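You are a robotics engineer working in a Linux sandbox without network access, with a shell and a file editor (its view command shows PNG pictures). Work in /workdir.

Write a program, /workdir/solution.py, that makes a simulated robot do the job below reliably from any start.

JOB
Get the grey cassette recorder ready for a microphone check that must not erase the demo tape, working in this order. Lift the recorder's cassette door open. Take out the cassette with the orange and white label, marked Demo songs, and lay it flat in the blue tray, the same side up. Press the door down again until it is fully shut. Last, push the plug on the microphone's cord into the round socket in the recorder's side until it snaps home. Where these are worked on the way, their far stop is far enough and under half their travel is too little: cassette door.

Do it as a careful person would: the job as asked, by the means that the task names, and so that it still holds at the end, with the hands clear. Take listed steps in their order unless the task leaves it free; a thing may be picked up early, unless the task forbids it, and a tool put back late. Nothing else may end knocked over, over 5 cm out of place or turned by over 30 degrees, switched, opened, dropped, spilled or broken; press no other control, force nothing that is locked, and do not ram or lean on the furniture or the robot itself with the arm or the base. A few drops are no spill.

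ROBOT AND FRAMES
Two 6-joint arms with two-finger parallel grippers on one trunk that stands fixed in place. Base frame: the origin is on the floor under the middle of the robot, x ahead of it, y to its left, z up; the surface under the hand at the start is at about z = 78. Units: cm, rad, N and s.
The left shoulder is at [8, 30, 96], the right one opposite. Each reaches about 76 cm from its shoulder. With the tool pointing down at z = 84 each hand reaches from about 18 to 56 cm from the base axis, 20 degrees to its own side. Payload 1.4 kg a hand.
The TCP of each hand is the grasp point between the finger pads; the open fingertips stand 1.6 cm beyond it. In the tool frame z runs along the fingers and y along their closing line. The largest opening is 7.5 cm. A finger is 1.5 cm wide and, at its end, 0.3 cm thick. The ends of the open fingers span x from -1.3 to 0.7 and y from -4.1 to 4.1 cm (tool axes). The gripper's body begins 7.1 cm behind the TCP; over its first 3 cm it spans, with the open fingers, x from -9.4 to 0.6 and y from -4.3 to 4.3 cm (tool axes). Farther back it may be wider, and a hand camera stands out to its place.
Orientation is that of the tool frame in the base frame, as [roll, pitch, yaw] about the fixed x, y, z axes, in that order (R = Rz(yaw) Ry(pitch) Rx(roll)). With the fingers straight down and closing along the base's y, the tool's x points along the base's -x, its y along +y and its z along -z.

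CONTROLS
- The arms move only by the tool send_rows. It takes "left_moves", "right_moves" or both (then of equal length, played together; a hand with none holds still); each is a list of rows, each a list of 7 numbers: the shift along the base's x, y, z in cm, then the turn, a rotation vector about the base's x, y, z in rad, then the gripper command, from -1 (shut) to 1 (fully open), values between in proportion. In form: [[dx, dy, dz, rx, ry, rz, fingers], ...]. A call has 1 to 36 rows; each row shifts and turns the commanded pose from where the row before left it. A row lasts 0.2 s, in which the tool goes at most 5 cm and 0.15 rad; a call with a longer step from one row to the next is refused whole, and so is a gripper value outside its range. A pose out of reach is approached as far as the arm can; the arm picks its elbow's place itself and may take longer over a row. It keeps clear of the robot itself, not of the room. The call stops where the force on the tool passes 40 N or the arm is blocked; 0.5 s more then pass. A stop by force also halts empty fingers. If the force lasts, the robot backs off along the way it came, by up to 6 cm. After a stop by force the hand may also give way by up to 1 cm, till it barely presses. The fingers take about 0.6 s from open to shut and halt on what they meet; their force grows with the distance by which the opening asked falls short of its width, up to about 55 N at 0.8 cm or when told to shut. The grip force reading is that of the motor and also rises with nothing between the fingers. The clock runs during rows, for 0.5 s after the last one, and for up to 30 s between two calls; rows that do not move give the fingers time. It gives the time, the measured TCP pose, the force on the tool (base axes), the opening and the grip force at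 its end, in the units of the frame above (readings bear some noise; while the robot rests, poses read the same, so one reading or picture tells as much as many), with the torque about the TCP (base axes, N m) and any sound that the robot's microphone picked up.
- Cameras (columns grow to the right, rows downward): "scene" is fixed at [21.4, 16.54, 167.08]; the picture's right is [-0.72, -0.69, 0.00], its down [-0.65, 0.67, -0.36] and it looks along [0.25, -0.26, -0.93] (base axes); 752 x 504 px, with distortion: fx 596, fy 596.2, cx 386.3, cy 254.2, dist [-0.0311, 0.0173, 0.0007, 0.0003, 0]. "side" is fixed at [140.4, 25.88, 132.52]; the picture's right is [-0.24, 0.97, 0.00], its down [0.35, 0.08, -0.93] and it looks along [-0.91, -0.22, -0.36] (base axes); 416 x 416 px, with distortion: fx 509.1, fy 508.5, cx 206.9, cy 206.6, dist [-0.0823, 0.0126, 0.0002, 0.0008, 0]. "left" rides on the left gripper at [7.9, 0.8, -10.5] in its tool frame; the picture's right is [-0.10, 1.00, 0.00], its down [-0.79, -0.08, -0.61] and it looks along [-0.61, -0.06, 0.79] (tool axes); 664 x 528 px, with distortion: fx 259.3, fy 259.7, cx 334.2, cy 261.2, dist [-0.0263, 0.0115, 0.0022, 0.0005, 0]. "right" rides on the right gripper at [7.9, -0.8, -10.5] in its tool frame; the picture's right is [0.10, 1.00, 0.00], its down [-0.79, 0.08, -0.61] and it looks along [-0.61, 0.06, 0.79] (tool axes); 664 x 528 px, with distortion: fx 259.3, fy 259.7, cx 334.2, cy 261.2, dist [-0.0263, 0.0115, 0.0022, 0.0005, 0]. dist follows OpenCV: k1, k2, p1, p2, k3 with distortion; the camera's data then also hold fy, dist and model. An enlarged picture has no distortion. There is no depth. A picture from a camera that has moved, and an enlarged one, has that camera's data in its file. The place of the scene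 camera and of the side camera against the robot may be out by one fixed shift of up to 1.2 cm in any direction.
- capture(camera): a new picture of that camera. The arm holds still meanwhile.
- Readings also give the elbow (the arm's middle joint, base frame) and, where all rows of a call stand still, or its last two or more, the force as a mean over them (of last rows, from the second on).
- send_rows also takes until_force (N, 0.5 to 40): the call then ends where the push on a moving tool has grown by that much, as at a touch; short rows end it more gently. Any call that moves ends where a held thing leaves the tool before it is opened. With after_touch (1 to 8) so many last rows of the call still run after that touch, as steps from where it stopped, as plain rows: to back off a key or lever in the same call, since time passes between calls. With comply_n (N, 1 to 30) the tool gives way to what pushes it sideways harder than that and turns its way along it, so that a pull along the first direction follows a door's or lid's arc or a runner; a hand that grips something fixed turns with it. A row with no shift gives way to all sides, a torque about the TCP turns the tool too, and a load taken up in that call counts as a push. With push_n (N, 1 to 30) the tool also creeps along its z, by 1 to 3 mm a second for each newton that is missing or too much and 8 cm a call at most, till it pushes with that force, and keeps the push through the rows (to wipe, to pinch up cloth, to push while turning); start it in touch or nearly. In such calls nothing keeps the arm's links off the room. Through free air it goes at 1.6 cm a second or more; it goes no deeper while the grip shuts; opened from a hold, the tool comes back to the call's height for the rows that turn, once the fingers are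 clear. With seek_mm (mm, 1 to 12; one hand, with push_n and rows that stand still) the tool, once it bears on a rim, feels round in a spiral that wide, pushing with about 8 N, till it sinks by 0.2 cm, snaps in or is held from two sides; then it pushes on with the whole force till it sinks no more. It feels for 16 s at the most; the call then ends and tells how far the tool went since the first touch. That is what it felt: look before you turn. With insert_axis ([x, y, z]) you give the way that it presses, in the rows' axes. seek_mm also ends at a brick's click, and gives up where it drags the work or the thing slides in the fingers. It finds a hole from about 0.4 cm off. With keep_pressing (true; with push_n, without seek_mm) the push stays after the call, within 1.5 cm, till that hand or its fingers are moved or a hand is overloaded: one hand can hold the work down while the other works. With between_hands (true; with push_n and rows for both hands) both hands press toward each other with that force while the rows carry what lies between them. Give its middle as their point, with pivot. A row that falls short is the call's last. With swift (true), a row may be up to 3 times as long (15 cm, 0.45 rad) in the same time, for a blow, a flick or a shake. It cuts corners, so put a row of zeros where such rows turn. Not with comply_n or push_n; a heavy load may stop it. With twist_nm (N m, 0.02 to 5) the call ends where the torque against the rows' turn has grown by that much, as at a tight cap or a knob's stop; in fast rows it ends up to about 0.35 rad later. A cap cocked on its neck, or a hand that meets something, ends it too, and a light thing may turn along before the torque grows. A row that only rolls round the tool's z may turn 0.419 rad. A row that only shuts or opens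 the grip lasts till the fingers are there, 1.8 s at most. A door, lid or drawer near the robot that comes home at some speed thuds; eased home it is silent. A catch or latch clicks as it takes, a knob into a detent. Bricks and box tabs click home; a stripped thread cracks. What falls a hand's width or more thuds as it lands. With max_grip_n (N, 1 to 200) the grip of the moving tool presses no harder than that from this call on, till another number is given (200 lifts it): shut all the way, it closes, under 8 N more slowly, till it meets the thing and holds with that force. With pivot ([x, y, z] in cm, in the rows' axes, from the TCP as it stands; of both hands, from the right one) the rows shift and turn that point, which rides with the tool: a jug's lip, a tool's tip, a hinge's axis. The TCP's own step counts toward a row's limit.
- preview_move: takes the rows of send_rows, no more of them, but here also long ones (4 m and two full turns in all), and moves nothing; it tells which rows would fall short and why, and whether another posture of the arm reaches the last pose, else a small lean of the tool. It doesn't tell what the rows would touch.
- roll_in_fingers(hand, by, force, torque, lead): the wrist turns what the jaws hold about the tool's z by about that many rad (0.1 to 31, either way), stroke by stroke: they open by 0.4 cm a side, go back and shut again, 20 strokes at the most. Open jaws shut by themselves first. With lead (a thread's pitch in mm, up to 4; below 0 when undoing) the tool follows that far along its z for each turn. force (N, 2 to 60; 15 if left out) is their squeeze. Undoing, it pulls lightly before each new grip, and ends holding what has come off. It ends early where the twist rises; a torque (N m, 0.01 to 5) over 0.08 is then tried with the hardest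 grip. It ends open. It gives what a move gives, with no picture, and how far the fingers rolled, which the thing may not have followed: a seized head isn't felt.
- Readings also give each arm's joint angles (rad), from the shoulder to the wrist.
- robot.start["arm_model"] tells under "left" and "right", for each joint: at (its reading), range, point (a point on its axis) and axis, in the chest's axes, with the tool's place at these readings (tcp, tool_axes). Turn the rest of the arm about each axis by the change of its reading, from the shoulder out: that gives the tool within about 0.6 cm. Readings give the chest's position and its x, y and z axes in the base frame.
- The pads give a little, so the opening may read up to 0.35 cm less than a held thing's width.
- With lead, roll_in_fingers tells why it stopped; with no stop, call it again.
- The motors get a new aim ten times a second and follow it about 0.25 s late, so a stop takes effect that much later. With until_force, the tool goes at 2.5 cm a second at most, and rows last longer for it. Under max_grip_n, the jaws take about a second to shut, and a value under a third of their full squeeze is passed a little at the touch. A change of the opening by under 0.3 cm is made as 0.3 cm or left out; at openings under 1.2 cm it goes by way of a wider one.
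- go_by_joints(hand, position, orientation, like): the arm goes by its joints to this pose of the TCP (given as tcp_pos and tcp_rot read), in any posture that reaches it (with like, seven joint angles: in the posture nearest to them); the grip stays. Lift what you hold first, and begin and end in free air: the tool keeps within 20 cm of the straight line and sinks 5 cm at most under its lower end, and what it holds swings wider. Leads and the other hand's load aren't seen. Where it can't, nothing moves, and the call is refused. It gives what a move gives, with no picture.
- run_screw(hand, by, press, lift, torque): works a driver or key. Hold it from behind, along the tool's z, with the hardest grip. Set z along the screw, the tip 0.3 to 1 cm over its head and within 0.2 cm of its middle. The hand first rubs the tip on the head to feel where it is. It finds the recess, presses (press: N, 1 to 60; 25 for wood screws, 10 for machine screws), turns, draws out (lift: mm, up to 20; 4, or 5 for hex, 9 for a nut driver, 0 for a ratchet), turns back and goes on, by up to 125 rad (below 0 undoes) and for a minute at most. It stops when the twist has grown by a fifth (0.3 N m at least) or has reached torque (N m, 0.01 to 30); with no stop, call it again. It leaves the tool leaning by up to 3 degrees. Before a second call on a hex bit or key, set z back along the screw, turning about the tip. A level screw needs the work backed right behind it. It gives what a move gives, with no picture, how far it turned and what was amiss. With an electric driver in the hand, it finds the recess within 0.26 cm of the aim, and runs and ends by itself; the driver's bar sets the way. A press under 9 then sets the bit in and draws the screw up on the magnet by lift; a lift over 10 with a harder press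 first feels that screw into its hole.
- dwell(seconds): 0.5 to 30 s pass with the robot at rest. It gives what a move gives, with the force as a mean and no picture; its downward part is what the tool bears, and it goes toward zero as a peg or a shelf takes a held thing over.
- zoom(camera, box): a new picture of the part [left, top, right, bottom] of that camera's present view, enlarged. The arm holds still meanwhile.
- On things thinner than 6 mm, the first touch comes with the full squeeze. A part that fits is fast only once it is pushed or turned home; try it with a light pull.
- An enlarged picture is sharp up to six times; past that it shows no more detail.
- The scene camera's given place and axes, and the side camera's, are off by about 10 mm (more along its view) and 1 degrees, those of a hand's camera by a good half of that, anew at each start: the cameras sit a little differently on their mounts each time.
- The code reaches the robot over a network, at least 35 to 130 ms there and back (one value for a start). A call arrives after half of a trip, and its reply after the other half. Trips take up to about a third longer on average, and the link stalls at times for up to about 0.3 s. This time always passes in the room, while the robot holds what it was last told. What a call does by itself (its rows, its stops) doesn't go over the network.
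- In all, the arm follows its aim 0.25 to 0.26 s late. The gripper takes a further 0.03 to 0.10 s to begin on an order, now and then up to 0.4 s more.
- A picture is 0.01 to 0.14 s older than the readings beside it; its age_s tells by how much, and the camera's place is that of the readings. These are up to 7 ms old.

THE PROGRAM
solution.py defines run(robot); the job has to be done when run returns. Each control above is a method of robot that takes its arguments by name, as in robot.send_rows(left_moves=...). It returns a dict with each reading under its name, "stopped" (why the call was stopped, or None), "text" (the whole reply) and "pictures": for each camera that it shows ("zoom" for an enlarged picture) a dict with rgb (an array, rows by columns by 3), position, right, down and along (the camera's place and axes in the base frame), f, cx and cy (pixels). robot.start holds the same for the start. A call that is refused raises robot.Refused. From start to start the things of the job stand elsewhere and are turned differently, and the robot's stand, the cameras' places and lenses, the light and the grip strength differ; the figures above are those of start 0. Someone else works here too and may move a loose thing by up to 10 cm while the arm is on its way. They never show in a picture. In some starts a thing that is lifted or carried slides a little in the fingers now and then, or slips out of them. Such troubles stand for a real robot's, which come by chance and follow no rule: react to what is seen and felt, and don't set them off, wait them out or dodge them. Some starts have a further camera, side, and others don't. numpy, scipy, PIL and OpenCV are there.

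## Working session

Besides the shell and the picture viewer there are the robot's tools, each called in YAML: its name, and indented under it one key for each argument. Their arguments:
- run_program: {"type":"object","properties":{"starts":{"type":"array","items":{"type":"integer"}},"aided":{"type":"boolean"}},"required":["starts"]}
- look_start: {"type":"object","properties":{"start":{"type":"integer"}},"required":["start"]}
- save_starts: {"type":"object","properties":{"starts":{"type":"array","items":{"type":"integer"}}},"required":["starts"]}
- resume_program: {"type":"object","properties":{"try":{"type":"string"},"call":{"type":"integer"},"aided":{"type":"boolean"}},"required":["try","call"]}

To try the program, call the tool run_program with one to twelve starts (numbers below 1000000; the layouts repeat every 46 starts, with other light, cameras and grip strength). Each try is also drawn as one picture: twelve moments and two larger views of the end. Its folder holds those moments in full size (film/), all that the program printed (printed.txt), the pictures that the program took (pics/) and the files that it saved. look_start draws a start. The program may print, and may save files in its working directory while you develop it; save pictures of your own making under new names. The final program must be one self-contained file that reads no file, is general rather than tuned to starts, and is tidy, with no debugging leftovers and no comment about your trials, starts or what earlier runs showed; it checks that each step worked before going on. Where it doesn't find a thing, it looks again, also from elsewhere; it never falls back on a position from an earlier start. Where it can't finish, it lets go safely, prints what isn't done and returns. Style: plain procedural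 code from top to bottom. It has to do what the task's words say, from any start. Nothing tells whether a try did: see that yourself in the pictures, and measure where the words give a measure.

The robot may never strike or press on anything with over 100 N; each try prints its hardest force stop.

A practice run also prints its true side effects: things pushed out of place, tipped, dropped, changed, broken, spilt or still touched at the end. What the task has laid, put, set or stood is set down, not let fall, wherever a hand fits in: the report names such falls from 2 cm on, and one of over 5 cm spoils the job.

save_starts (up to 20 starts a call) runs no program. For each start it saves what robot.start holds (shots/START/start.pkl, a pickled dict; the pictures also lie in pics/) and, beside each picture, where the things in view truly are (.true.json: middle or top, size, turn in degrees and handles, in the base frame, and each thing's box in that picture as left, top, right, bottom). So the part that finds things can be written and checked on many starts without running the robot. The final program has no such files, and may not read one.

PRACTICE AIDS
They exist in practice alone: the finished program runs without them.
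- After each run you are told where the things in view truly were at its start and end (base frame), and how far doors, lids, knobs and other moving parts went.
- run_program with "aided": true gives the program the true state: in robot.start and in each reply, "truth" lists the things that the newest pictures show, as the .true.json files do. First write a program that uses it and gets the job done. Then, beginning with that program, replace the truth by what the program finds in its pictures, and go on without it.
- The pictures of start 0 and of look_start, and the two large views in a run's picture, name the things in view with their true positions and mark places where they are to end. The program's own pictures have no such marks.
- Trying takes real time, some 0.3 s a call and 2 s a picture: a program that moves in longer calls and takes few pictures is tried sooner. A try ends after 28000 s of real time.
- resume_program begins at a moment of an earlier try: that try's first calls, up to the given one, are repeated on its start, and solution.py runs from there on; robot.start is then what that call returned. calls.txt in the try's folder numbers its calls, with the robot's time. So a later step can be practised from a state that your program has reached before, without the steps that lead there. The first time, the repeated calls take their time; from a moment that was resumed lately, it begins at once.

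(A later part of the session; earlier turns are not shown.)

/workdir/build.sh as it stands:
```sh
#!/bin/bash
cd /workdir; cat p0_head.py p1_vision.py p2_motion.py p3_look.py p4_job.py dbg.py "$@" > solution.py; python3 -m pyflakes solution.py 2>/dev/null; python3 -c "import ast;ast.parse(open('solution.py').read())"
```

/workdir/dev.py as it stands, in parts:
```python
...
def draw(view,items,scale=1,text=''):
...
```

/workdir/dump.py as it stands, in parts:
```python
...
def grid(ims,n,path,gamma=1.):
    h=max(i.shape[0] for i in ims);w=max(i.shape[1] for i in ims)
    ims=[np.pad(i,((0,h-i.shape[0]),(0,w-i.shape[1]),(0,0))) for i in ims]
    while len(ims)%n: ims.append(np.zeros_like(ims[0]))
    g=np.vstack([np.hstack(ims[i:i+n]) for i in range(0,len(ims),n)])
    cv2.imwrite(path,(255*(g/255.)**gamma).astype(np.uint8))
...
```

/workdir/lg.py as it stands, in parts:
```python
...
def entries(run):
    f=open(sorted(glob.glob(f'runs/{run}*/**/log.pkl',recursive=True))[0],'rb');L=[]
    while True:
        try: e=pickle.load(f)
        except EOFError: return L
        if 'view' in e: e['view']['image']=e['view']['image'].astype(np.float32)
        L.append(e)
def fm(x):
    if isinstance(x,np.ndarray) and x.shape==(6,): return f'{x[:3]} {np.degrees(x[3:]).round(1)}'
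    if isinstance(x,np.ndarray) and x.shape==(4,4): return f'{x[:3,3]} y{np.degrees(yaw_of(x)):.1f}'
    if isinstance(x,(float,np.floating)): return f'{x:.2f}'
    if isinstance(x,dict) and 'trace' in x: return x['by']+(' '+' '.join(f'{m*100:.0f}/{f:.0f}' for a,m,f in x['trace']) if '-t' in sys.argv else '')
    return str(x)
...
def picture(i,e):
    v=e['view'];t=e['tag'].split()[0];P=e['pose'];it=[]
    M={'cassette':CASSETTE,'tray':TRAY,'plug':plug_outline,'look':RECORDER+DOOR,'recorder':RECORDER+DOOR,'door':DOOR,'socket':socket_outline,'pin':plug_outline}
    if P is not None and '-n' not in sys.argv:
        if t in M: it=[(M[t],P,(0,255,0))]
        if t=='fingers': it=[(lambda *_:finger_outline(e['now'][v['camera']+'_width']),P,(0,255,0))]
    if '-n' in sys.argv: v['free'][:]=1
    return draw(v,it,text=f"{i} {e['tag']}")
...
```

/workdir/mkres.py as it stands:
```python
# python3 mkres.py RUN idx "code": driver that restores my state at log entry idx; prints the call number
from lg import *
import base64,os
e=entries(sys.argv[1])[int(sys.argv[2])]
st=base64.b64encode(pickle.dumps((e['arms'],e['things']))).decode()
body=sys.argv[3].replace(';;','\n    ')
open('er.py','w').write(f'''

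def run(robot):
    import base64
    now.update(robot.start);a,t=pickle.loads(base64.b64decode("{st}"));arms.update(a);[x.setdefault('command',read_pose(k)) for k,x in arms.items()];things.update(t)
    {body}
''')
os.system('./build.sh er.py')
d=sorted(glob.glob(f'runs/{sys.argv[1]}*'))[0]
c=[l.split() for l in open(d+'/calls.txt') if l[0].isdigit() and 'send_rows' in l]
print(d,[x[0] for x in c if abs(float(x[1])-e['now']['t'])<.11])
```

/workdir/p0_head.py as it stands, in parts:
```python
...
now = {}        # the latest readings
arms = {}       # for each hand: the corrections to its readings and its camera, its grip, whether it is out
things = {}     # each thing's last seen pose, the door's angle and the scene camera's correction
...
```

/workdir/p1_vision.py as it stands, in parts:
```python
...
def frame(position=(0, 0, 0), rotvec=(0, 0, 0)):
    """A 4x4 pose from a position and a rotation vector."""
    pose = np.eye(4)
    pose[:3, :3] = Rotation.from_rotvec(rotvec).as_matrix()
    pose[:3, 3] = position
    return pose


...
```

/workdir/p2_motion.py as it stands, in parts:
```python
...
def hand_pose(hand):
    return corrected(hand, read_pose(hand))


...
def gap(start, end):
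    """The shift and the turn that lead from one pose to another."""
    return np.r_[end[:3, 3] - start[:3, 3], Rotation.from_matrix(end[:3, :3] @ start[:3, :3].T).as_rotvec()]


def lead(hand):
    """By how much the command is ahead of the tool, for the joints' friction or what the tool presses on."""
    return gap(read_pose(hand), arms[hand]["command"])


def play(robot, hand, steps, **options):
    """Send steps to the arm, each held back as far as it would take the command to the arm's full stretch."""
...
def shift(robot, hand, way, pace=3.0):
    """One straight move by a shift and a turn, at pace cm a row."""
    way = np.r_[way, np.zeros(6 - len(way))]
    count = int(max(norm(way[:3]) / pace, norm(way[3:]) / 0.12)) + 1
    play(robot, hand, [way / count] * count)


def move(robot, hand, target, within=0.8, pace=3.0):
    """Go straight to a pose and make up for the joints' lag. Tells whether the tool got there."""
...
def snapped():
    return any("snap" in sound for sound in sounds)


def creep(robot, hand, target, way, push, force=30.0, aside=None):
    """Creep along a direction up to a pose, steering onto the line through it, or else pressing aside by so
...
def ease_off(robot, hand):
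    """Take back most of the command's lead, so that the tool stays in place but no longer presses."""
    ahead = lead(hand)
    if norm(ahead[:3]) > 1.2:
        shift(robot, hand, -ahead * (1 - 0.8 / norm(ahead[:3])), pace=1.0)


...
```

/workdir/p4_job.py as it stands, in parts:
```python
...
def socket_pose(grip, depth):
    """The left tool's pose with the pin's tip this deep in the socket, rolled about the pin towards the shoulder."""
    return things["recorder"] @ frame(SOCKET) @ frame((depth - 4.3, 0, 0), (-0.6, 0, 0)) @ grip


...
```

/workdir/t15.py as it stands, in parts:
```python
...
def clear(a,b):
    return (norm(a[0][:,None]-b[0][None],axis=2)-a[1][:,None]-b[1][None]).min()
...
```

```bash
cd /workdir && python3 lg.py 041_start20 | cut -c1-150; python3 - <<'E'
from lg import *
L=entries('041_start20')
k=[i for i,e in enumerate(L) if 'view' in e]
import sys; sys.argv.append('-n')
grid([picture(i,L[i]) for i in k],2,'v/d.png')
E
```

```text
0 t504.6 creep  [1.8  0.04 0.05] [ 0.1 -1.4  0.7] [ 1.46  0.28 -0.32] [-0.1 -3.1  0.9] run/<module>  
1 t506.8 push left   
2 t517.7 push left   
3 t518.9 TEXT  stopped in row 4 (left hand): the force on the tool passed its limit at 40 N (the readings are from after the stop); the commanded pose
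4 t518.9 push left   stopped in row 4 (left hand): the force on the tool passed its limit at 40 N (the readings are from after the stop); the commande
```

View /workdir/v/d.png

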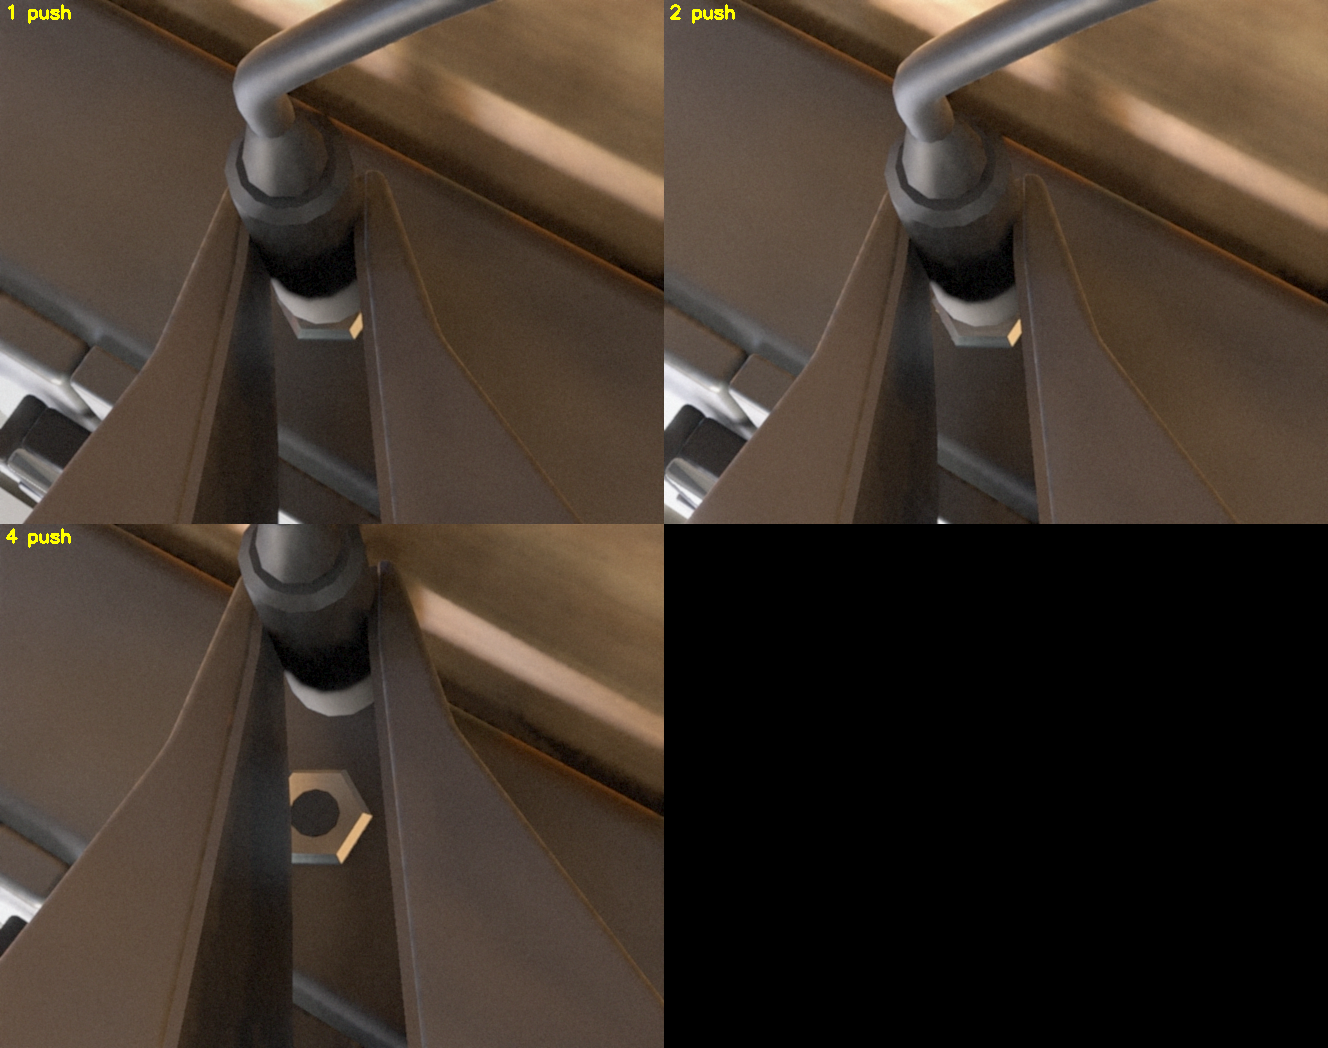

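```bash
cd /workdir && python3 mkres.py 031_start20 130 "grip=inv(things['recorder']@frame(SOCKET)@frame((1.2-4.3,0,0),(-0.6,0,0)))@hand_pose('left');;preload(robot,4);;creep(robot,'left',frame((0,-.12,.05))@socket_pose(grip,4.7),things['recorder'][:3,0],1.0);;firm2(robot,(0,0.06,0.06),steps=12,adv=0.6,rot=1.0)"
```

```text
runs/031_start20 ['493']
```

resume_program:
  try: "031_start20"
  call: 493

```text
start 20: the program ran to its end; ended at 514 s after 22 calls; force stops 0; side effects: mic plug is still touched; recorder is still touched; recorder lid is still touched; picture: runs/042_start20/film.png
truly, at the start (base frame, cm): cassette door middle [69.0, 2.6, 83.8], turned to -0.0 degrees (shut 0.0, open 100.0); cassette tape middle [69.8, 2.8, 84.5], turned -9.0 degrees; blue battery tray middle [56.8, -17.1, 78.7], turned 48.0 degrees; microphone plug middle [52.2, 5.1, 78.6], turned -100.0 degrees; recorder microphone socket middle [61.5, 2.0, 80.4], turned -90.0 degrees; microphone cord middle [50.6, 24.4, 79.0]; microphone middle [63.6, 47.8, 79.9], turned 145.0 degrees; recorder record button middle [63.9, -5.6, 83.2], slid to -0.0 (shut 0.0, open 0.3); recorder play button middle [67.3, -5.6, 83.2], slid to -0.0 (shut 0.0, open 0.3); tempo weight middle [75.4, 41.7, 92.2], slid to 4.0 (shut 0.0, open 8.5); usb stick middle [75.6, -37.5, 78.4], turned 90.0 degrees; recorder mains cord middle [75.9, 19.1, 81.5]; usb stick middle [75.6, -41.0, 78.4], turned 90.0 degrees; metronome pendulum middle [75.3, 44.8, 82.1], turned to 16.8 degrees (shut -36.0, open 36.0); cassette recorder middle [69.0, 5.0, 80.5], turned 0.0 degrees; recorder rewind button middle [70.7, -5.6, 83.2], slid to -0.0 (shut 0.0, open 0.3)
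truly, at the end (base frame, cm): cassette door middle [69.3, 2.6, 83.8], turned to -0.0 degrees (shut 0.0, open 100.0); cassette tape middle [56.9, -16.8, 78.8], turned 46.0 degrees; blue battery tray middle [56.5, -17.1, 78.7], turned 48.0 degrees; microphone plug middle [59.9, 1.5, 79.1], turned -89.0 degrees; recorder microphone socket middle [61.8, 1.9, 80.4], turned -90.0 degrees; recorder record button middle [64.2, -5.7, 83.2], slid to -0.0 (shut 0.0, open 0.3); recorder play button middle [67.6, -5.6, 83.2], slid to -0.0 (shut 0.0, open 0.3); cassette recorder middle [69.3, 5.0, 80.5], turned 0.0 degrees; recorder rewind button middle [71.0, -5.6, 83.2], slid to -0.0 (shut 0.0, open 0.3); recorder volume knob middle [74.5, -3.0, 83.7], turned to 135.0 degrees (shut 0.0, open 270.0); recorder stop button middle [74.4, -5.6, 83.2], slid to -0.0 (shut 0.0, open 0.3); microphone cord middle [56.6, 19.9, 78.6]; recorder mains cord middle [76.0, 19.2, 81.5]; recorder mains plug middle [85.0, 15.0, 79.4], turned -180.0 degrees; rechargeable battery middle [79.0, -25.0, 78.7], turned -180.0 degrees; rechargeable battery middle [79.0, -28.0, 78.7], turned -180.0 degrees
truly, parts that move: cassette door turns from 0 (shut) to 100 (open) degrees: -0 at the start, -0 to -0 on the way, -0 at the end; recorder record button slides from 0 (shut) to 3 (open) mm: -0 at the start, -0 to -0 on the way, -0 at the end; recorder play button slides from 0 (shut) to 3 (open) mm: -0 at the start, -0 to -0 on the way, -0 at the end; tempo weight slides from 0 (shut) to 85 (open) mm: 40 at the start, 40 to 40 on the way, 40 at the end; metronome pendulum turns from -36 (shut) to 36 (open) degrees: 16.8 at the start, 16.8 to 16.8 on the way, 16.8 at the end; recorder rewind button slides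 from 0 (shut) to 3 (open) mm: -0 at the start, -0 to -0 on the way, -0 at the end; recorder volume knob turns from 0 (shut) to 270 (open) degrees: 135 at the start, 135 to 135 on the way, 135 at the end; recorder stop button slides from 0 (shut) to 3 (open) mm: -0 at the start, -0 to -0 on the way, -0 at the end
[ 0.59  0.69 -0.42] 0.00,-0.05,0.00 1.1,0.7,6.7 | 0.02,-0.09,-0.01 5.4,2.1,5.3 | -0.23,-0.20,-0.01 4.8,1.5,5.2 | -0.52,-0.38,0.01 4.0,1.7,4.8 [-3.43 -2.3  -6.   -0.08  0.18 -0.02]
0.13,0.01,0.13 -5,2,4 r0,5 | 0.22,0.04,0.12 -9,4,8 r1,5 | 0.30,0.02,0.03 -21,7,10 r1,4 | 0.81,-0.41,-1.22 -21,5,8 r1,5 None None [ 5.45  1.14  1.43  0.   -0.22  0.09]
```

```bash
cd /workdir && python3 - <<'E'
from lg import *
P=[]
for r in ('031_start20','028_start20','031_start14','031_start19'):
    L=entries(r)
    i=[i for i,e in enumerate(L) if e['tag']=='pin'][-1]
    e=L[i];v=e['view'];v['free'][:]=1
    now.clear();now.update(e['now']);arms.clear();arms.update(e['arms'])
    print(r,i,e['support'],fm(e['more'][0]),now['left_width'],now['left_grasp_force'])
    P.append(draw(v,[(plug_outline,e['pose'],(0,255,0))],text=r))
grid(P,2,'v/d.png')
E
```

```text
031_start20 137 0.3878214273033741 [ 0.   -0.02  0.03] [ 0.  -3.6 -0.8] 1.07 52.9
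028_start20 154 0.3063172345710346 [-0.   -0.01  0.01] [ 0.  -1.6 -0.7] 1.07 54.0
031_start14 78 0.3816017940785655 [-0.02 -0.02  0.  ] [-0.   0.2 -0.8] 1.06 56.3
031_start19 89 0.3126807320162239 [0.01 0.   0.01] [ 0.  -1.4  0.5] 1.07 54.5
```

View /workdir/v/d.png

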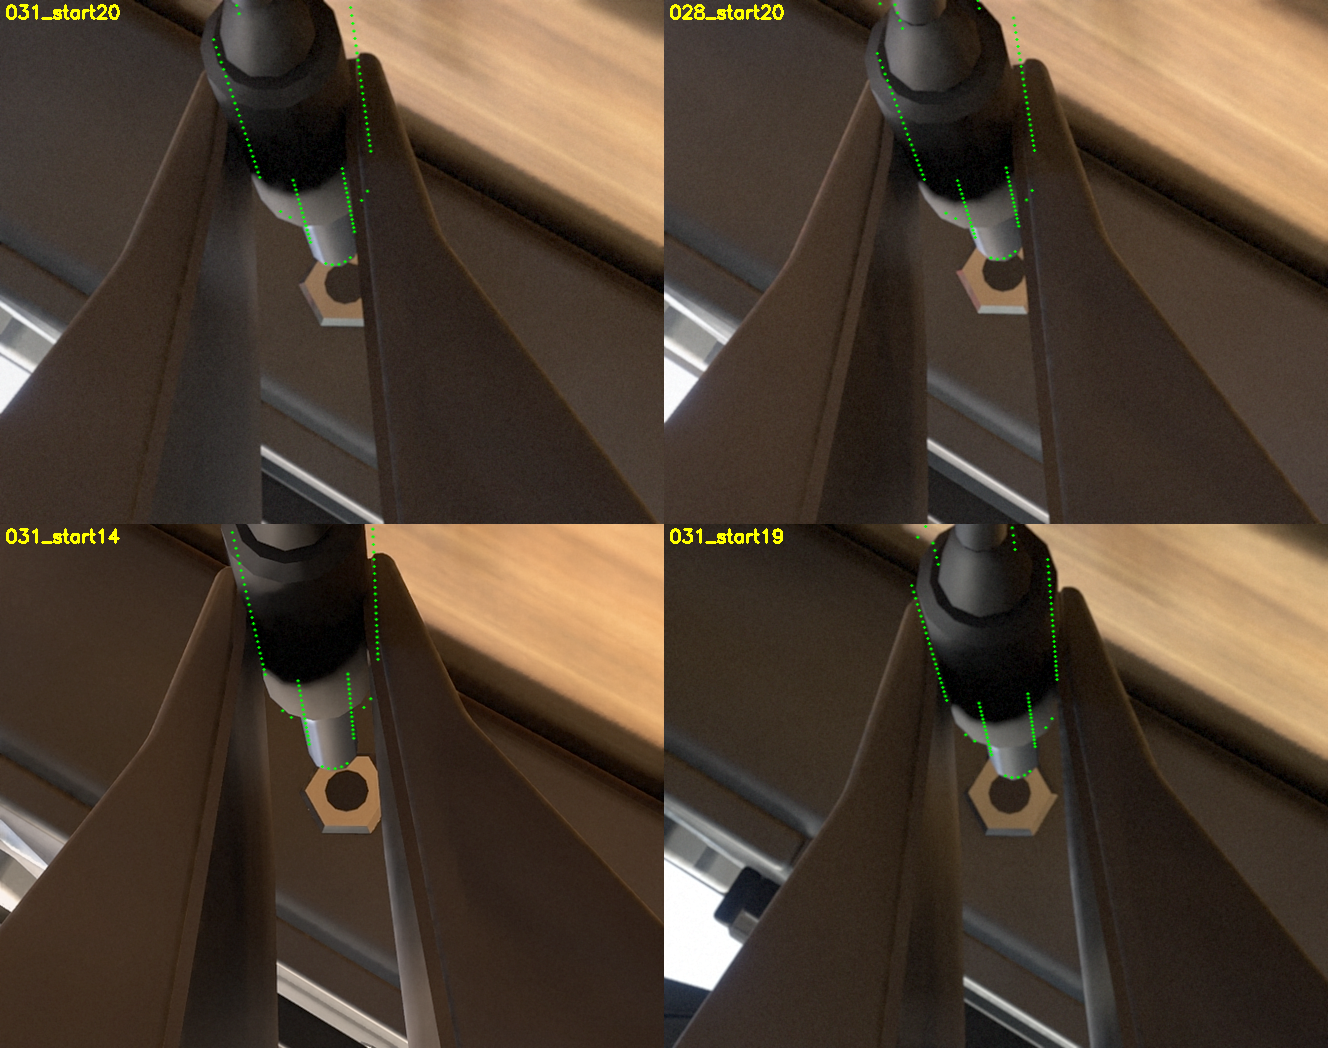

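```bash
cd /workdir && python3 lg.py 028_start20 140:165 -t | grep -E "creep|TEXT|socket|pin|pressing" | cut -c1-520
```

```text
140 t578.2 creep  [-0.28  0.07 -0.33] [0.4 0.8 0. ] [-0.83  0.32 -3.57] [0.5 2.7 0.5] glide/plug_in 9/-1 5/-2 5/0 4/1 -1/1 7/2 29/2 47/2 24/2 34/2 7/3 1/5 0/6 -1/5 1/7 7/8 0/9 5/9  
147 t607.1 creep  [0.04 0.13 0.04] [ 0.1  0.2 -0.1] [-0.02  0.08 -0.21] [-0.3  0.4  0.3] glide/pick_plug 26/1 30/1 41/2 51/1 9/1 15/1 29/2 12/1 36/2  
149 t641.5 creep  [-0.21 -0.14 -1.79] [-0.7  1.5 -0.1] [-2.33 -1.15 -4.94] [-3.8  8.3 -1.1] hold_recorder/plug_in 49/1 45/-1 17/-1 29/0 -1/1 77/2 -44/2 8/1 3/3 -5/3 1/2 7/2 0/3 2/3 -4/2 1/4 -2/2 3/4 5/5 -1/5 0/4 5/4 1/5  
150 t643.0 creep  [-0.04  0.12  0.05] [-0.2  0.2  0.1] [-0.29  0.12  0.08] [-0.2  0.4  0.2] hold_recorder/plug_in 10/5 17/-5  
151 t643.0 pressing  [ 0.05 -0.    0.26] [-0.8  1.7  0. ] [-2.62 -1.03 -4.86] [-4.1  8.8 -1. ]  
153 t649.3 socket left [69.37  6.97 78.03] y4.0 0.35 [0.   0.1  0.03] [-0.1 -0.  -0. ]  
154 t649.3 pin left [55.5   3.02 80.34] y4.4 0.31 [-0.   -0.01  0.01] [ 0.  -1.6 -0.7]  
155 t658.1 creep  [ 0.02 -0.07 -0.04] [ 0.  -0.1  0.1] [-0.04  0.01 -0.28] [-0.5  0.1  0.1] glide/push_plug_home 31/10 29/8 40/9 21/3 35/8 26/5 38/6 23/10 28/5 30/9 34/12  
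156 t674.1 TEXT  heard: snap ['heard', 'stops so far']  
157 t674.1 creep  [1.16 0.29 0.25] [ 0.1 -1.2  0.8] [3.93 0.55 0.29] [ 0.3 -9.2  4.7] push_plug_home/plug_in 27/7 29/7 32/6 36/12 32/8 22/13 3/10 4/9 4/12 1/2 2/4 2/8 2/14 0/12 3/7 2/12 3/12 4/16 1/24 3/21 22/20  
```

```bash
cd /workdir && cat >> dbg.py <<'E'


def harder(robot, n):
    start = hand_pose("right"); out = []; ld = lead("right")
    for k in range(n):
        rest = gap(hand_pose("right"), start)
        step = 0.5 * ld / abs(ld[2]) + np.r_[0.6 * rest[:2], 0, 0.4 * rest[3:]]
        play(robot, "right", [step] + [np.zeros(6)] * 3)
        out.append("%.1f,%.1f,%.1f L%.1f F%.0f,%.0f,%.0f" % (*gap(start, hand_pose("right"))[:3], norm(lead("right")[:3]), *now["right_contact_force"]))
        if now["stopped"]: break
    print(" | ".join(out), lead("right").round(2), now["stopped"])
E
python3 mkres.py 031_start20 130 "harder(robot,16)"
```

```text
runs/031_start20 ['493']
```

resume_program:
  try: "031_start20"
  call: 493

```text
start 20: the program ran to its end; ended at 498 s after 3 calls; force stops 0; side effects: mic plug is still touched; picture: runs/043_start20/film.png
truly, at the start (base frame, cm): cassette door middle [69.0, 2.6, 83.8], turned to -0.0 degrees (shut 0.0, open 100.0); cassette tape middle [69.8, 2.8, 84.5], turned -9.0 degrees; blue battery tray middle [56.8, -17.1, 78.7], turned 48.0 degrees; microphone plug middle [52.2, 5.1, 78.6], turned -100.0 degrees; recorder microphone socket middle [61.5, 2.0, 80.4], turned -90.0 degrees; microphone cord middle [50.6, 24.4, 79.0]; microphone middle [63.6, 47.8, 79.9], turned 145.0 degrees; recorder record button middle [63.9, -5.6, 83.2], slid to -0.0 (shut 0.0, open 0.3); recorder play button middle [67.3, -5.6, 83.2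], slid to -0.0 (shut 0.0, open 0.3); tempo weight middle [75.4, 41.7, 92.2], slid to 4.0 (shut 0.0, open 8.5); usb stick middle [75.6, -37.5, 78.4], turned 90.0 degrees; recorder mains cord middle [75.9, 19.1, 81.5]; usb stick middle [75.6, -41.0, 78.4], turned 90.0 degrees; metronome pendulum middle [75.3, 44.8, 82.1], turned to 16.8 degrees (shut -36.0, open 36.0); cassette recorder middle [69.0, 5.0, 80.5], turned 0.0 degrees; recorder rewind button middle [70.7, -5.6, 83.2], slid to -0.0 (shut 0.0, open 0.3)
truly, at the end (base frame, cm): cassette door middle [69.0, 2.6, 83.8], turned to -0.0 degrees (shut 0.0, open 100.0); cassette tape middle [56.9, -16.8, 78.8], turned 46.0 degrees; blue battery tray middle [56.5, -17.1, 78.7], turned 48.0 degrees; microphone plug middle [57.9, 2.3, 80.5], turned -90.0 degrees; recorder microphone socket middle [61.5, 2.0, 80.4], turned -90.0 degrees; recorder record button middle [63.9, -5.6, 83.2], slid to -0.0 (shut 0.0, open 0.3); recorder play button middle [67.3, -5.6, 83.2], slid to -0.0 (shut 0.0, open 0.3); cassette recorder middle [69.0, 5.0, 80.5], turned 0.0 degrees; recorder rewind button middle [70.7, -5.6, 83.2], slid to -0.0 (shut 0.0, open 0.3); recorder volume knob middle [74.2, -3.0, 83.7], turned to 135.0 degrees (shut 0.0, open 270.0); recorder stop button middle [74.1, -5.6, 83.2], slid to -0.0 (shut 0.0, open 0.3); microphone cord middle [56.0, 20.1, 78.8]; recorder mains cord middle [75.9, 19.1, 81.5]; recorder mains plug middle [85.0, 15.0, 79.4], turned -180.0 degrees; rechargeable battery middle [79.0, -25.0, 78.7], turned -180.0 degrees; rechargeable battery middle [79.0, -28.0, 78.7], turned -180.0 degrees
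truly, parts that move: cassette door turns from 0 (shut) to 100 (open) degrees: -0 at the start, -0 to -0 on the way, -0 at the end; recorder record button slides from 0 (shut) to 3 (open) mm: -0 at the start, -0 to -0 on the way, -0 at the end; recorder play button slides from 0 (shut) to 3 (open) mm: -0 at the start, -0 to -0 on the way, -0 at the end; tempo weight slides from 0 (shut) to 85 (open) mm: 40 at the start, 40 to 40 on the way, 40 at the end; metronome pendulum turns from -36 (shut) to 36 (open) degrees: 16.8 at the start, 16.8 to 16.8 on the way, 16.8 at the end; recorder rewind button slides from 0 (shut) to 3 (open) mm: -0 at the start, -0 to -0 on the way, -0 at the end; recorder volume knob turns from 0 (shut) to 270 (open) degrees: 135 at the start, 135 to 135 on the way, 135 at the end; recorder stop button slides from 0 (shut) to 3 (open) mm: -0 at the start, -0 to -0 on the way, -0 at the end
0.0,0.0,-0.0 L8.1 F-4,-1,8 | 0.1,0.1,-0.0 L8.7 F-5,-2,7 | 0.5,0.4,0.5 L0.0 F4,2,-0 [0. 0. 0. 0. 0. 0.] stopped in row 4 (right hand): the arm was blocked (hand on something outside); the commanded pose is now the measured one
```

```bash
cd /workdir && for r in 036 037 039 040 041 042; do echo $r $(tail -2 runs/${r}_start20/calls.txt | cut -c1-40 | tr '\n' ' '); done; python3 lg.py 035_start20 -t | grep -E "seat|TEXT|push_plug|seat_plug" | cut -c1-420
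```

```text
036 507 490.9 s capture 508 490.9 s zoom
037 604 582.5 s send_rows 605 584.1 s send_rows
039 524 521.9 s send_rows 525 522.9 s send_rows
040 527 521.3 s send_rows 528 522.1 s send_rows
041 517 519.0 s capture 518 519.0 s zoom
042 514 513.4 s send_rows 515 514.1 s send_rows
25 t475.8 creep  [ 1.41 -0.01  0.17] [-0.  -1.6  0.6] [1.6  0.44 0.22] [-0.4 -3.4  1. ] seat_plug/push_plug_home 39/9 23/8 26/6 43/7 24/8 32/6 30/5 29/6 42/10 30/8 26/10 26/9 36/6 35/7 25/6 19/6 15/5 18/1 2/12 3/10 2/11 1/14  
26 t477.4 seat  [ 3.2  -0.09 -0.04]  
27 t491.6 creep  [-0.02 -0.01  0.6 ] [-0.1 -0.1  0.4] [6.04 3.11 0.03] [  1.8 -12.3   7.3] push_plug_home/plug_in 3/15 3/14 4/16 2/7 3/14 4/19 -0/12 3/15 3/20 2/16 4/14 2/22 13/12 7/24 18/20 17/28 31/16 13/29  
28 t510.8 creep  [ 0.14 -0.02 -0.03] [ 0.2  0.1 -0. ] [ 0.33 -0.18  0.74] [-0.7 -1.4  0.1] glide/push_plug_home 6/12 15/12 16/12 21/-3 22/7 34/6 16/9 33/7 28/6 37/8 28/3 21/6 33/-0 30/10 30/9 34/6 32/6 17/5 35/6 30/6 28/6 33/5  
38 t611.4 TEXT  stopped in row 1 (right hand): the arm was blocked (hand on something outside); the commanded pose is now the measured one ['stops so far', 'stopped in row 1 (right hand)']  stopped in row 1 (right hand): the arm was blocked (hand on something outside); the commanded pose is now the measured one
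45 t654.8 TEXT  heard: snap ['heard', 'stops so far']  
46 t654.8 creep  [1.04 0.09 0.1 ] [-0.  -0.2  0.2] [ 0.14  0.08 -0.31] [ 0.1  0.  -0.1] seat_plug/push_plug_home 2/4 32/6 33/8 39/5 28/6 31/5 28/6 15/6 44/9 38/6 35/6 26/9 15/5 43/6 25/9 38/8 25/11 29/7 38/11 7/4  
47 t656.3 seat  [ 3.5  -0.21 -0.13]  
48 t672.8 creep  [ 0.02 -0.08  0.11] [ 0.8 -0.9  0.5] [ 5.61  3.2  -0.84] [  5.2 -12.2   7.9] push_plug_home/plug_in 4/15 3/14 2/12 3/16 2/10 3/18 3/18 1/13 2/18 1/16 3/10 1/16 2/21 2/21 16/12 2/20 18/19 16/25 17/24 12/22 15/24  
49 t695.1 TEXT  heard: pop ['heard', 'stops so far']  
50 t695.1 creep  [0.67 1.23 0.1 ] [ 1.5 -6.1  1.9] [-0.43 -0.3   0.95] [-1.   1.  -0.1] glide/push_plug_home 4/8 3/13 3/11 3/9 3/11 7/12 12/16 14/1 9/16 25/14 15/12 21/12 8/10 22/14 17/13 17/4 9/13 28/13 13/13 19/18 15/14 24/15 23/5 13/9 3/7 39/10 312/-2  
65 t813.9 creep  [1.44 0.02 0.15] [-0.2 -1.4  0.6] [1.05 0.08 0.12] [-0.  -1.9  0.5] seat_plug/push_plug_home -5/4 45/5 26/5 22/4 27/9 29/5 35/5 25/6 28/5 26/6 36/9 37/6 33/6 29/8 28/5 40/4 18/5 36/6 8/10 4/7 3/7 2/8  
66 t815.5 seat  [ 3.12 -0.12 -0.07]  
67 t823.2 TEXT  heard: snap ['heard', 'stops so far']  
68 t823.2 creep  [ 0.89 -0.28 -0.06] [ 0.5 -1.3  1. ] [ 3.92  1.26 -0.71] [ 2.5 -8.   4.6] push_plug_home/plug_in 10/13 4/9 3/19 4/15 1/15 1/11 3/11 5/11 10/12  
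```

```bash
cd /workdir && grep stall runs/037_start20/printed.txt; grep -v stall runs/037_start20/printed.txt | rev | cut -c1-90 | rev; tail -4 runs/037_start20/solution.py | cut -c1-200; python3 lg.py 035_start20 | grep -E " (pin|socket) " | cut -c1-200
```

```text
9 stall [ 2.82 -0.19  0.15 -0.    0.02 -0.01] None
6 stall [ 2.86 -0.15  0.15 -0.    0.02 -0.01] None
3 stall [ 2.86 -0.15  0.1  -0.    0.03 -0.01] None
0 stall [ 2.87 -0.17  0.02 -0.    0.03 -0.01] None
    import base64
    now.update(robot.start);a,t=pickle.loads(base64.b64decode("gASVXwgAAAAAAAB9lCiMBGxlZnSUfZQojAVzaGlmdJSMFm51bXB5Ll9jb3JlLm11bHRpYXJyYXmUjAxfcmVjb25zdHJ1Y3SUk5SMBW51bXB5lIwHbmRhcnJheZSTlEsAhZRDAWKUh
    grip=inv(things['recorder']@frame(SOCKET)@frame((1.2-4.3,0,0),(-0.6,0,0)))@hand_pose('left')
    angles(robot,grip,[9,6,3,0])
10 t361.8 socket left [67.58  6.28 78.27] y-0.3 0.22 [-0.02 -0.83  0.27] [-0.  0.  0.]  
23 t458.8 socket left [67.6   7.16 78.02] y-0.4 0.38 [0.01 0.07 0.02] [-0.  0. -0.]  
24 t458.8 pin left [53.47  4.36 80.23] y0.5 0.34 [ 0.   -0.01  0.02] [-0.  -2.6 -0.6]  
43 t639.4 socket left [68.48  7.15 78.04] y-0.1 0.50 [0.01 0.11 0.04] [ 0. -0.  0.]  
44 t639.4 pin left [54.24  4.15 80.24] y-0.6 0.35 [-0.01 -0.02  0.01] [-0.   0.  -0.7]  
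63 t797.0 socket left [66.27  7.8  77.98] y0.0 0.38 [ 0.01  0.08 -0.02] [-0. -0.  0.]  
64 t797.0 pin left [52.04  4.94 80.38] y-0.0 0.43 [-0.   -0.01  0.01] [ 0.  -0.3 -0.5]  bash: rev: command not found
bash: rev: command not found
```

```bash
cd /workdir && python3 mkres.py 031_start20 130 "grip=inv(things['recorder']@frame(SOCKET)@frame((1.2-4.3,0,0),(-0.6,0,0)))@hand_pose('left');;preload(robot,2);;p=radians(-6);g=frame((1.5,0,0),(0,p*.825,p*.565))@frame((-1.5,0,0))@grip;;move(robot,'left',frame((0,-.15,.05))@socket_pose(g,0),.3);;creep(robot,'left',frame((0,-.15,.05))@socket_pose(g,4.7),things['recorder'][:3,0],1.0);;print(gap(socket_pose(g,0),hand_pose('left')).round(2),snapped());;firm2(robot,(0,0.1,0.0),steps=16)"
```

```text
runs/031_start20 ['493']
```

resume_program:
  try: "031_start20"
  call: 493

```text
start 20: the program ran to its end; ended at 518 s after 29 calls; force stops 0; side effects: mic plug is still touched; recorder lid is still touched; picture: runs/044_start20/film.png
truly, at the start (base frame, cm): cassette door middle [69.0, 2.6, 83.8], turned to -0.0 degrees (shut 0.0, open 100.0); cassette tape middle [69.8, 2.8, 84.5], turned -9.0 degrees; blue battery tray middle [56.8, -17.1, 78.7], turned 48.0 degrees; microphone plug middle [52.2, 5.1, 78.6], turned -100.0 degrees; recorder microphone socket middle [61.5, 2.0, 80.4], turned -90.0 degrees; microphone cord middle [50.6, 24.4, 79.0]; microphone middle [63.6, 47.8, 79.9], turned 145.0 degrees; recorder record button middle [63.9, -5.6, 83.2], slid to -0.0 (shut 0.0, open 0.3); recorder play button middle [67.3, -5.6, 83.2], slid to -0.0 (shut 0.0, open 0.3); tempo weight middle [75.4, 41.7, 92.2], slid to 4.0 (shut 0.0, open 8.5); usb stick middle [75.6, -37.5, 78.4],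 turned 90.0 degrees; recorder mains cord middle [75.9, 19.1, 81.5]; usb stick middle [75.6, -41.0, 78.4], turned 90.0 degrees; metronome pendulum middle [75.3, 44.8, 82.1], turned to 16.8 degrees (shut -36.0, open 36.0); cassette recorder middle [69.0, 5.0, 80.5], turned 0.0 degrees; recorder rewind button middle [70.7, -5.6, 83.2], slid to -0.0 (shut 0.0, open 0.3)
truly, at the end (base frame, cm): cassette door middle [69.0, 2.6, 83.8], turned to -0.0 degrees (shut 0.0, open 100.0); cassette tape middle [56.9, -16.8, 78.8], turned 46.0 degrees; blue battery tray middle [56.5, -17.1, 78.7], turned 48.0 degrees; microphone plug middle [59.5, 2.1, 80.4], turned -94.0 degrees; recorder microphone socket middle [61.5, 2.0, 80.4], turned -90.0 degrees; recorder record button middle [63.9, -5.6, 83.2], slid to -0.0 (shut 0.0, open 0.3); recorder play button middle [67.3, -5.6, 83.2], slid to -0.0 (shut 0.0, open 0.3); cassette recorder middle [69.0, 5.0, 80.5], turned 0.0 degrees; recorder rewind button middle [70.7, -5.6, 83.2], slid to -0.0 (shut 0.0, open 0.3); recorder volume knob middle [74.2, -3.0, 83.7], turned to 135.0 degrees (shut 0.0, open 270.0); recorder stop button middle [74.1, -5.6, 83.2], slid to -0.0 (shut 0.0, open 0.3); microphone cord middle [56.3, 20.1, 78.8]; recorder mains cord middle [75.9, 19.1, 81.5]; recorder mains plug middle [85.0, 15.0, 79.4], turned -180.0 degrees; rechargeable battery middle [79.0, -25.0, 78.7], turned -180.0 degrees; rechargeable battery middle [79.0, -28.0, 78.7], turned -180.0 degrees
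truly, parts that move: cassette door turns from 0 (shut) to 100 (open) degrees: -0 at the start, -0 to -0 on the way, -0 at the end; recorder record button slides from 0 (shut) to 3 (open) mm: -0 at the start, -0 to -0 on the way, -0 at the end; recorder play button slides from 0 (shut) to 3 (open) mm: -0 at the start, -0 to -0 on the way, -0 at the end; tempo weight slides from 0 (shut) to 85 (open) mm: 40 at the start, 40 to 40 on the way, 40 at the end; metronome pendulum turns from -36 (shut) to 36 (open) degrees: 16.8 at the start, 16.8 to 16.8 on the way, 16.8 at the end; recorder rewind button slides from 0 (shut) to 3 (open) mm: -0 at the start, -0 to -0 on the way, -0 at the end; recorder volume knob turns from 0 (shut) to 270 (open) degrees: 135 at the start, 135 to 135 on the way, 135 at the end; recorder stop button slides from 0 (shut) to 3 (open) mm: -0 at the start, -0 to -0 on the way, -0 at the end
[ 0.59  0.69 -0.42] 0.00,-0.05,0.00 1.1,0.7,6.7 | 0.02,-0.09,-0.01 5.4,2.1,5.3 [-3.62 -2.17 -6.23 -0.08  0.19 -0.02]
[ 2.95 -0.16 -0.08 -0.    0.03 -0.01] False
0.06,0.02,0.06 -14,6,5 r4,6 | 0.10,0.03,0.05 -13,5,6 r3,4 | 0.16,0.08,0.03 -13,4,6 r3,6 | 0.20,0.08,0.01 -19,6,8 r3,4 | 0.29,0.09,0.12 -20,8,7 r3,5 snap None [ 3.95  0.91 -0.12  0.03 -0.16  0.07]
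```

```bash
cd /workdir && cat >> dbg.py <<'E'


def scan(robot, grip, turns, steps=12):
    way = things["recorder"][:3, 0]
    for pitch, yaw in turns:
        axis = frame(rotvec=(0.6, 0, 0))[:3, :3] @ radians([0, pitch, yaw])
        g = frame((1.5, 0, 0), axis) @ frame((-1.5, 0, 0)) @ grip
        off = frame((0, -0.15, 0.05))
        move(robot, "left", off @ socket_pose(g, 1.0), 0.3)
        creep(robot, "left", off @ socket_pose(g, 4.7), way, 1.0)
        target = hand_pose("left"); a = gap(socket_pose(g, 0), target)[:3].round(2)
        for k in range(steps):
            if snapped(): break
            rest = gap(hand_pose("left"), target)
            play(robot, "left", [np.r_[0.3 * way + (0, 0.1, 0), 0.4 * rest[3:].clip(-0.05, 0.05)]])
            if norm(rest[1:3]) > 0.6: break
        print((pitch, yaw), a, k, gap(target, hand_pose("left"))[:3].round(2), lead("left")[:3].round(1), snapped())
        if snapped(): return
        ease_off(robot, "left")
        shift(robot, "left", (-2.0, 0, 0.3), pace=0.6)
E
python3 mkres.py 031_start20 130 "grip=inv(things['recorder']@frame(SOCKET)@frame((1.2-4.3,0,0),(-0.6,0,0)))@hand_pose('left');;preload(robot,2);;scan(robot,grip,[(-19,0),(-16,0),(-13,0),(-11,0),(-9,0),(-7,0)])"
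```

```text
runs/031_start20 ['493']
```

resume_program:
  try: "031_start20"
  call: 493

```text
start 20: the program ran to its end; ended at 622 s after 158 calls; force stops 0; side effects: mic plug is still touched; recorder lid is still touched; picture: runs/045_start20/film.png
truly, at the start (base frame, cm): cassette door middle [69.0, 2.6, 83.8], turned to -0.0 degrees (shut 0.0, open 100.0); cassette tape middle [69.8, 2.8, 84.5], turned -9.0 degrees; blue battery tray middle [56.8, -17.1, 78.7], turned 48.0 degrees; microphone plug middle [52.2, 5.1, 78.6], turned -100.0 degrees; recorder microphone socket middle [61.5, 2.0, 80.4], turned -90.0 degrees; microphone cord middle [50.6, 24.4, 79.0]; microphone middle [63.6, 47.8, 79.9], turned 145.0 degrees; recorder record button middle [63.9, -5.6, 83.2], slid to -0.0 (shut 0.0, open 0.3); recorder play button middle [67.3, -5.6, 83.2], slid to -0.0 (shut 0.0, open 0.3); tempo weight middle [75.4, 41.7, 92.2], slid to 4.0 (shut 0.0, open 8.5); usb stick middle [75.6, -37.5, 78.4], turned 90.0 degrees; recorder mains cord middle [75.9, 19.1, 81.5]; usb stick middle [75.6, -41.0, 78.4], turned 90.0 degrees; metronome pendulum middle [75.3, 44.8, 82.1], turned to 16.8 degrees (shut -36.0, open 36.0); cassette recorder middle [69.0, 5.0, 80.5], turned 0.0 degrees; recorder rewind button middle [70.7, -5.6, 83.2], slid to -0.0 (shut 0.0, open 0.3)
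truly, at the end (base frame, cm): cassette door middle [70.2, 2.4, 83.8], turned to -0.0 degrees (shut 0.0, open 100.0); cassette tape middle [56.9, -16.8, 78.8], turned 46.0 degrees; blue battery tray middle [56.5, -17.1, 78.7], turned 48.0 degrees; microphone plug middle [59.6, 2.8, 79.1], turned -95.0 degrees; recorder microphone socket middle [62.8, 1.4, 80.4], turned -87.0 degrees; recorder record button middle [65.6, -6.0, 83.2], slid to -0.0 (shut 0.0, open 0.3); recorder play button middle [69.0, -5.8, 83.2], slid to -0.0 (shut 0.0, open 0.3); cassette recorder middle [70.1, 4.8, 80.5], turned 3.0 degrees; recorder rewind button middle [72.4, -5.6, 83.2], slid to -0.0 (shut 0.0, open 0.3); recorder volume knob middle [75.7, -2.8, 83.7], turned to 135.0 degrees (shut 0.0, open 270.0); recorder stop button middle [75.8, -5.4, 83.2], slid to -0.0 (shut 0.0, open 0.3); microphone cord middle [56.0, 20.3, 78.6]; recorder mains cord middle [76.1, 19.1, 81.5]; recorder mains plug middle [85.0, 15.0, 79.4], turned -180.0 degrees; rechargeable battery middle [79.0, -25.0, 78.7], turned -180.0 degrees; rechargeable battery middle [79.0, -28.0, 78.7], turned -180.0 degrees
truly, parts that move: cassette door turns from 0 (shut) to 100 (open) degrees: -0 at the start, -0 to -0 on the way, -0 at the end; recorder record button slides from 0 (shut) to 3 (open) mm: -0 at the start, -0 to -0 on the way, -0 at the end; recorder play button slides from 0 (shut) to 3 (open) mm: -0 at the start, -0 to -0 on the way, -0 at the end; tempo weight slides from 0 (shut) to 85 (open) mm: 40 at the start, 40 to 40 on the way, 40 at the end; metronome pendulum turns from -36 (shut) to 36 (open) degrees: 16.8 at the start, 16.8 to 16.8 on the way, 16.8 at the end; recorder rewind button slides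 from 0 (shut) to 3 (open) mm: -0 at the start, -0 to -0 on the way, -0 at the end; recorder volume knob turns from 0 (shut) to 270 (open) degrees: 135 at the start, 135 to 135 on the way, 135 at the end; recorder stop button slides from 0 (shut) to 3 (open) mm: -0 at the start, -0 to -0 on the way, -0 at the end
[ 0.59  0.69 -0.42] 0.00,-0.05,0.00 1.1,0.7,6.7 | 0.02,-0.09,-0.01 5.4,2.1,5.3 [-3.62 -2.17 -6.23 -0.08  0.19 -0.02]
(-19, 0) [ 3.01 -0.22 -0.15] 11 [ 1.49 -0.44 -0.06] [3.5 1.8 0.4] False
(-16, 0) [ 4.38 -0.21 -0.46] 9 [ 0.34 -0.26 -0.69] [4.  1.3 1.6] False
(-13, 0) [ 4.35 -0.24 -0.3 ] 5 [ 0.26 -0.11 -0.71] [2.9 0.9 1.2] False
(-11, 0) [ 4.37 -0.28 -0.29] 6 [ 0.23 -0.09 -0.88] [3.1 0.9 1.3] False
(-9, 0) [ 4.36 -0.26 -0.38] 6 [ 0.29 -0.04 -0.79] [3.  0.9 1. ] False
(-7, 0) [ 4.34 -0.25 -0.24] 7 [ 0.22 -0.03 -0.8 ] [3.6 1.  1. ] False
```

```bash
cd /workdir && sed -i 's/if norm(rest\[1:3\]) > 0.6: break/if norm(rest[1:3]) > 0.6 or rest[0] < -0.42: break/' dbg.py && python3 mkres.py 031_start20 130 "grip=inv(things['recorder']@frame(SOCKET)@frame((1.2-4.3,0,0),(-0.6,0,0)))@hand_pose('left');;preload(robot,2);;scan(robot,grip,[(-13,0),(-11,0),(-9,0),(-7,0)])"
```

```text
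runs/031_start20 ['493']
```

resume_program:
  try: "031_start20"
  call: 493

```text
start 20: the program ran to its end; ended at 582 s after 108 calls; force stops 0; side effects: mic plug is still touched; recorder lid is still touched; picture: runs/046_start20/film.png
truly, at the start (base frame, cm): cassette door middle [69.0, 2.6, 83.8], turned to -0.0 degrees (shut 0.0, open 100.0); cassette tape middle [69.8, 2.8, 84.5], turned -9.0 degrees; blue battery tray middle [56.8, -17.1, 78.7], turned 48.0 degrees; microphone plug middle [52.2, 5.1, 78.6], turned -100.0 degrees; recorder microphone socket middle [61.5, 2.0, 80.4], turned -90.0 degrees; microphone cord middle [50.6, 24.4, 79.0]; microphone middle [63.6, 47.8, 79.9], turned 145.0 degrees; recorder record button middle [63.9, -5.6, 83.2], slid to -0.0 (shut 0.0, open 0.3); recorder play button middle [67.3, -5.6, 83.2], slid to -0.0 (shut 0.0, open 0.3); tempo weight middle [75.4, 41.7, 92.2], slid to 4.0 (shut 0.0, open 8.5); usb stick middle [75.6, -37.5, 78.4], turned 90.0 degrees; recorder mains cord middle [75.9, 19.1, 81.5]; usb stick middle [75.6, -41.0, 78.4], turned 90.0 degrees; metronome pendulum middle [75.3, 44.8, 82.1], turned to 16.8 degrees (shut -36.0, open 36.0); cassette recorder middle [69.0, 5.0, 80.5], turned 0.0 degrees; recorder rewind button middle [70.7, -5.6, 83.2], slid to -0.0 (shut 0.0, open 0.3)
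truly, at the end (base frame, cm): cassette door middle [70.0, 2.5, 83.8], turned to -0.0 degrees (shut 0.0, open 100.0); cassette tape middle [56.9, -16.8, 78.8], turned 46.0 degrees; blue battery tray middle [56.5, -17.1, 78.7], turned 48.0 degrees; microphone plug middle [59.4, 2.7, 79.0], turned -95.0 degrees; recorder microphone socket middle [62.5, 1.6, 80.4], turned -88.0 degrees; recorder record button middle [65.2, -5.9, 83.2], slid to -0.0 (shut 0.0, open 0.3); recorder play button middle [68.6, -5.7, 83.2], slid to -0.0 (shut 0.0, open 0.3); cassette recorder middle [69.9, 4.9, 80.5], turned 2.0 degrees; recorder rewind button middle [72.0, -5.6, 83.2], slid to -0.0 (shut 0.0, open 0.3); recorder volume knob middle [75.4, -2.9, 83.7], turned to 135.0 degrees (shut 0.0, open 270.0); recorder stop button middle [75.4, -5.5, 83.2], slid to -0.0 (shut 0.0, open 0.3); microphone cord middle [56.0, 20.3, 78.5]; recorder mains cord middle [76.1, 19.2, 81.5]; recorder mains plug middle [85.0, 15.0, 79.4], turned -180.0 degrees; rechargeable battery middle [79.0, -25.0, 78.7], turned -180.0 degrees; rechargeable battery middle [79.0, -28.0, 78.7], turned -180.0 degrees
truly, parts that move: cassette door turns from 0 (shut) to 100 (open) degrees: -0 at the start, -0 to -0 on the way, -0 at the end; recorder record button slides from 0 (shut) to 3 (open) mm: -0 at the start, -0 to -0 on the way, -0 at the end; recorder play button slides from 0 (shut) to 3 (open) mm: -0 at the start, -0 to -0 on the way, -0 at the end; tempo weight slides from 0 (shut) to 85 (open) mm: 40 at the start, 40 to 40 on the way, 40 at the end; metronome pendulum turns from -36 (shut) to 36 (open) degrees: 16.8 at the start, 16.8 to 16.8 on the way, 16.8 at the end; recorder rewind button slides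 from 0 (shut) to 3 (open) mm: -0 at the start, -0 to -0 on the way, -0 at the end; recorder volume knob turns from 0 (shut) to 270 (open) degrees: 135 at the start, 135 to 135 on the way, 135 at the end; recorder stop button slides from 0 (shut) to 3 (open) mm: -0 at the start, -0 to -0 on the way, -0 at the end
[ 0.59  0.69 -0.42] 0.00,-0.05,0.00 1.1,0.7,6.7 | 0.02,-0.09,-0.01 5.4,2.1,5.3 [-3.62 -2.17 -6.23 -0.08  0.19 -0.02]
(-13, 0) [ 2.96 -0.18 -0.12] 10 [ 0.82 -0.17 -0.04] [3.8 1.4 0.1] False
(-11, 0) [ 3.52 -0.32 -0.12] 11 [ 0.75 -0.12 -0.05] [ 4.3  1.8 -0. ] False
(-9, 0) [ 4.01 -0.23 -0.26] 7 [ 0.31  0.03 -0.96] [3.1 0.8 1.2] False
(-7, 0) [ 4.02 -0.26 -0.26] 7 [ 0.23 -0.06 -0.88] [3.5 1.  1.1] False
```

```bash
cd /workdir && python3 mkres.py 031_start20 130 "grip=inv(things['recorder']@frame(SOCKET)@frame((1.2-4.3,0,0),(-0.6,0,0)))@hand_pose('left');;preload(robot,2);;scan(robot,grip,[(0,0),(-1.5,0),(-3,0),(-4.5,0),(-6,0)])"
```

```text
runs/031_start20 ['493']
```

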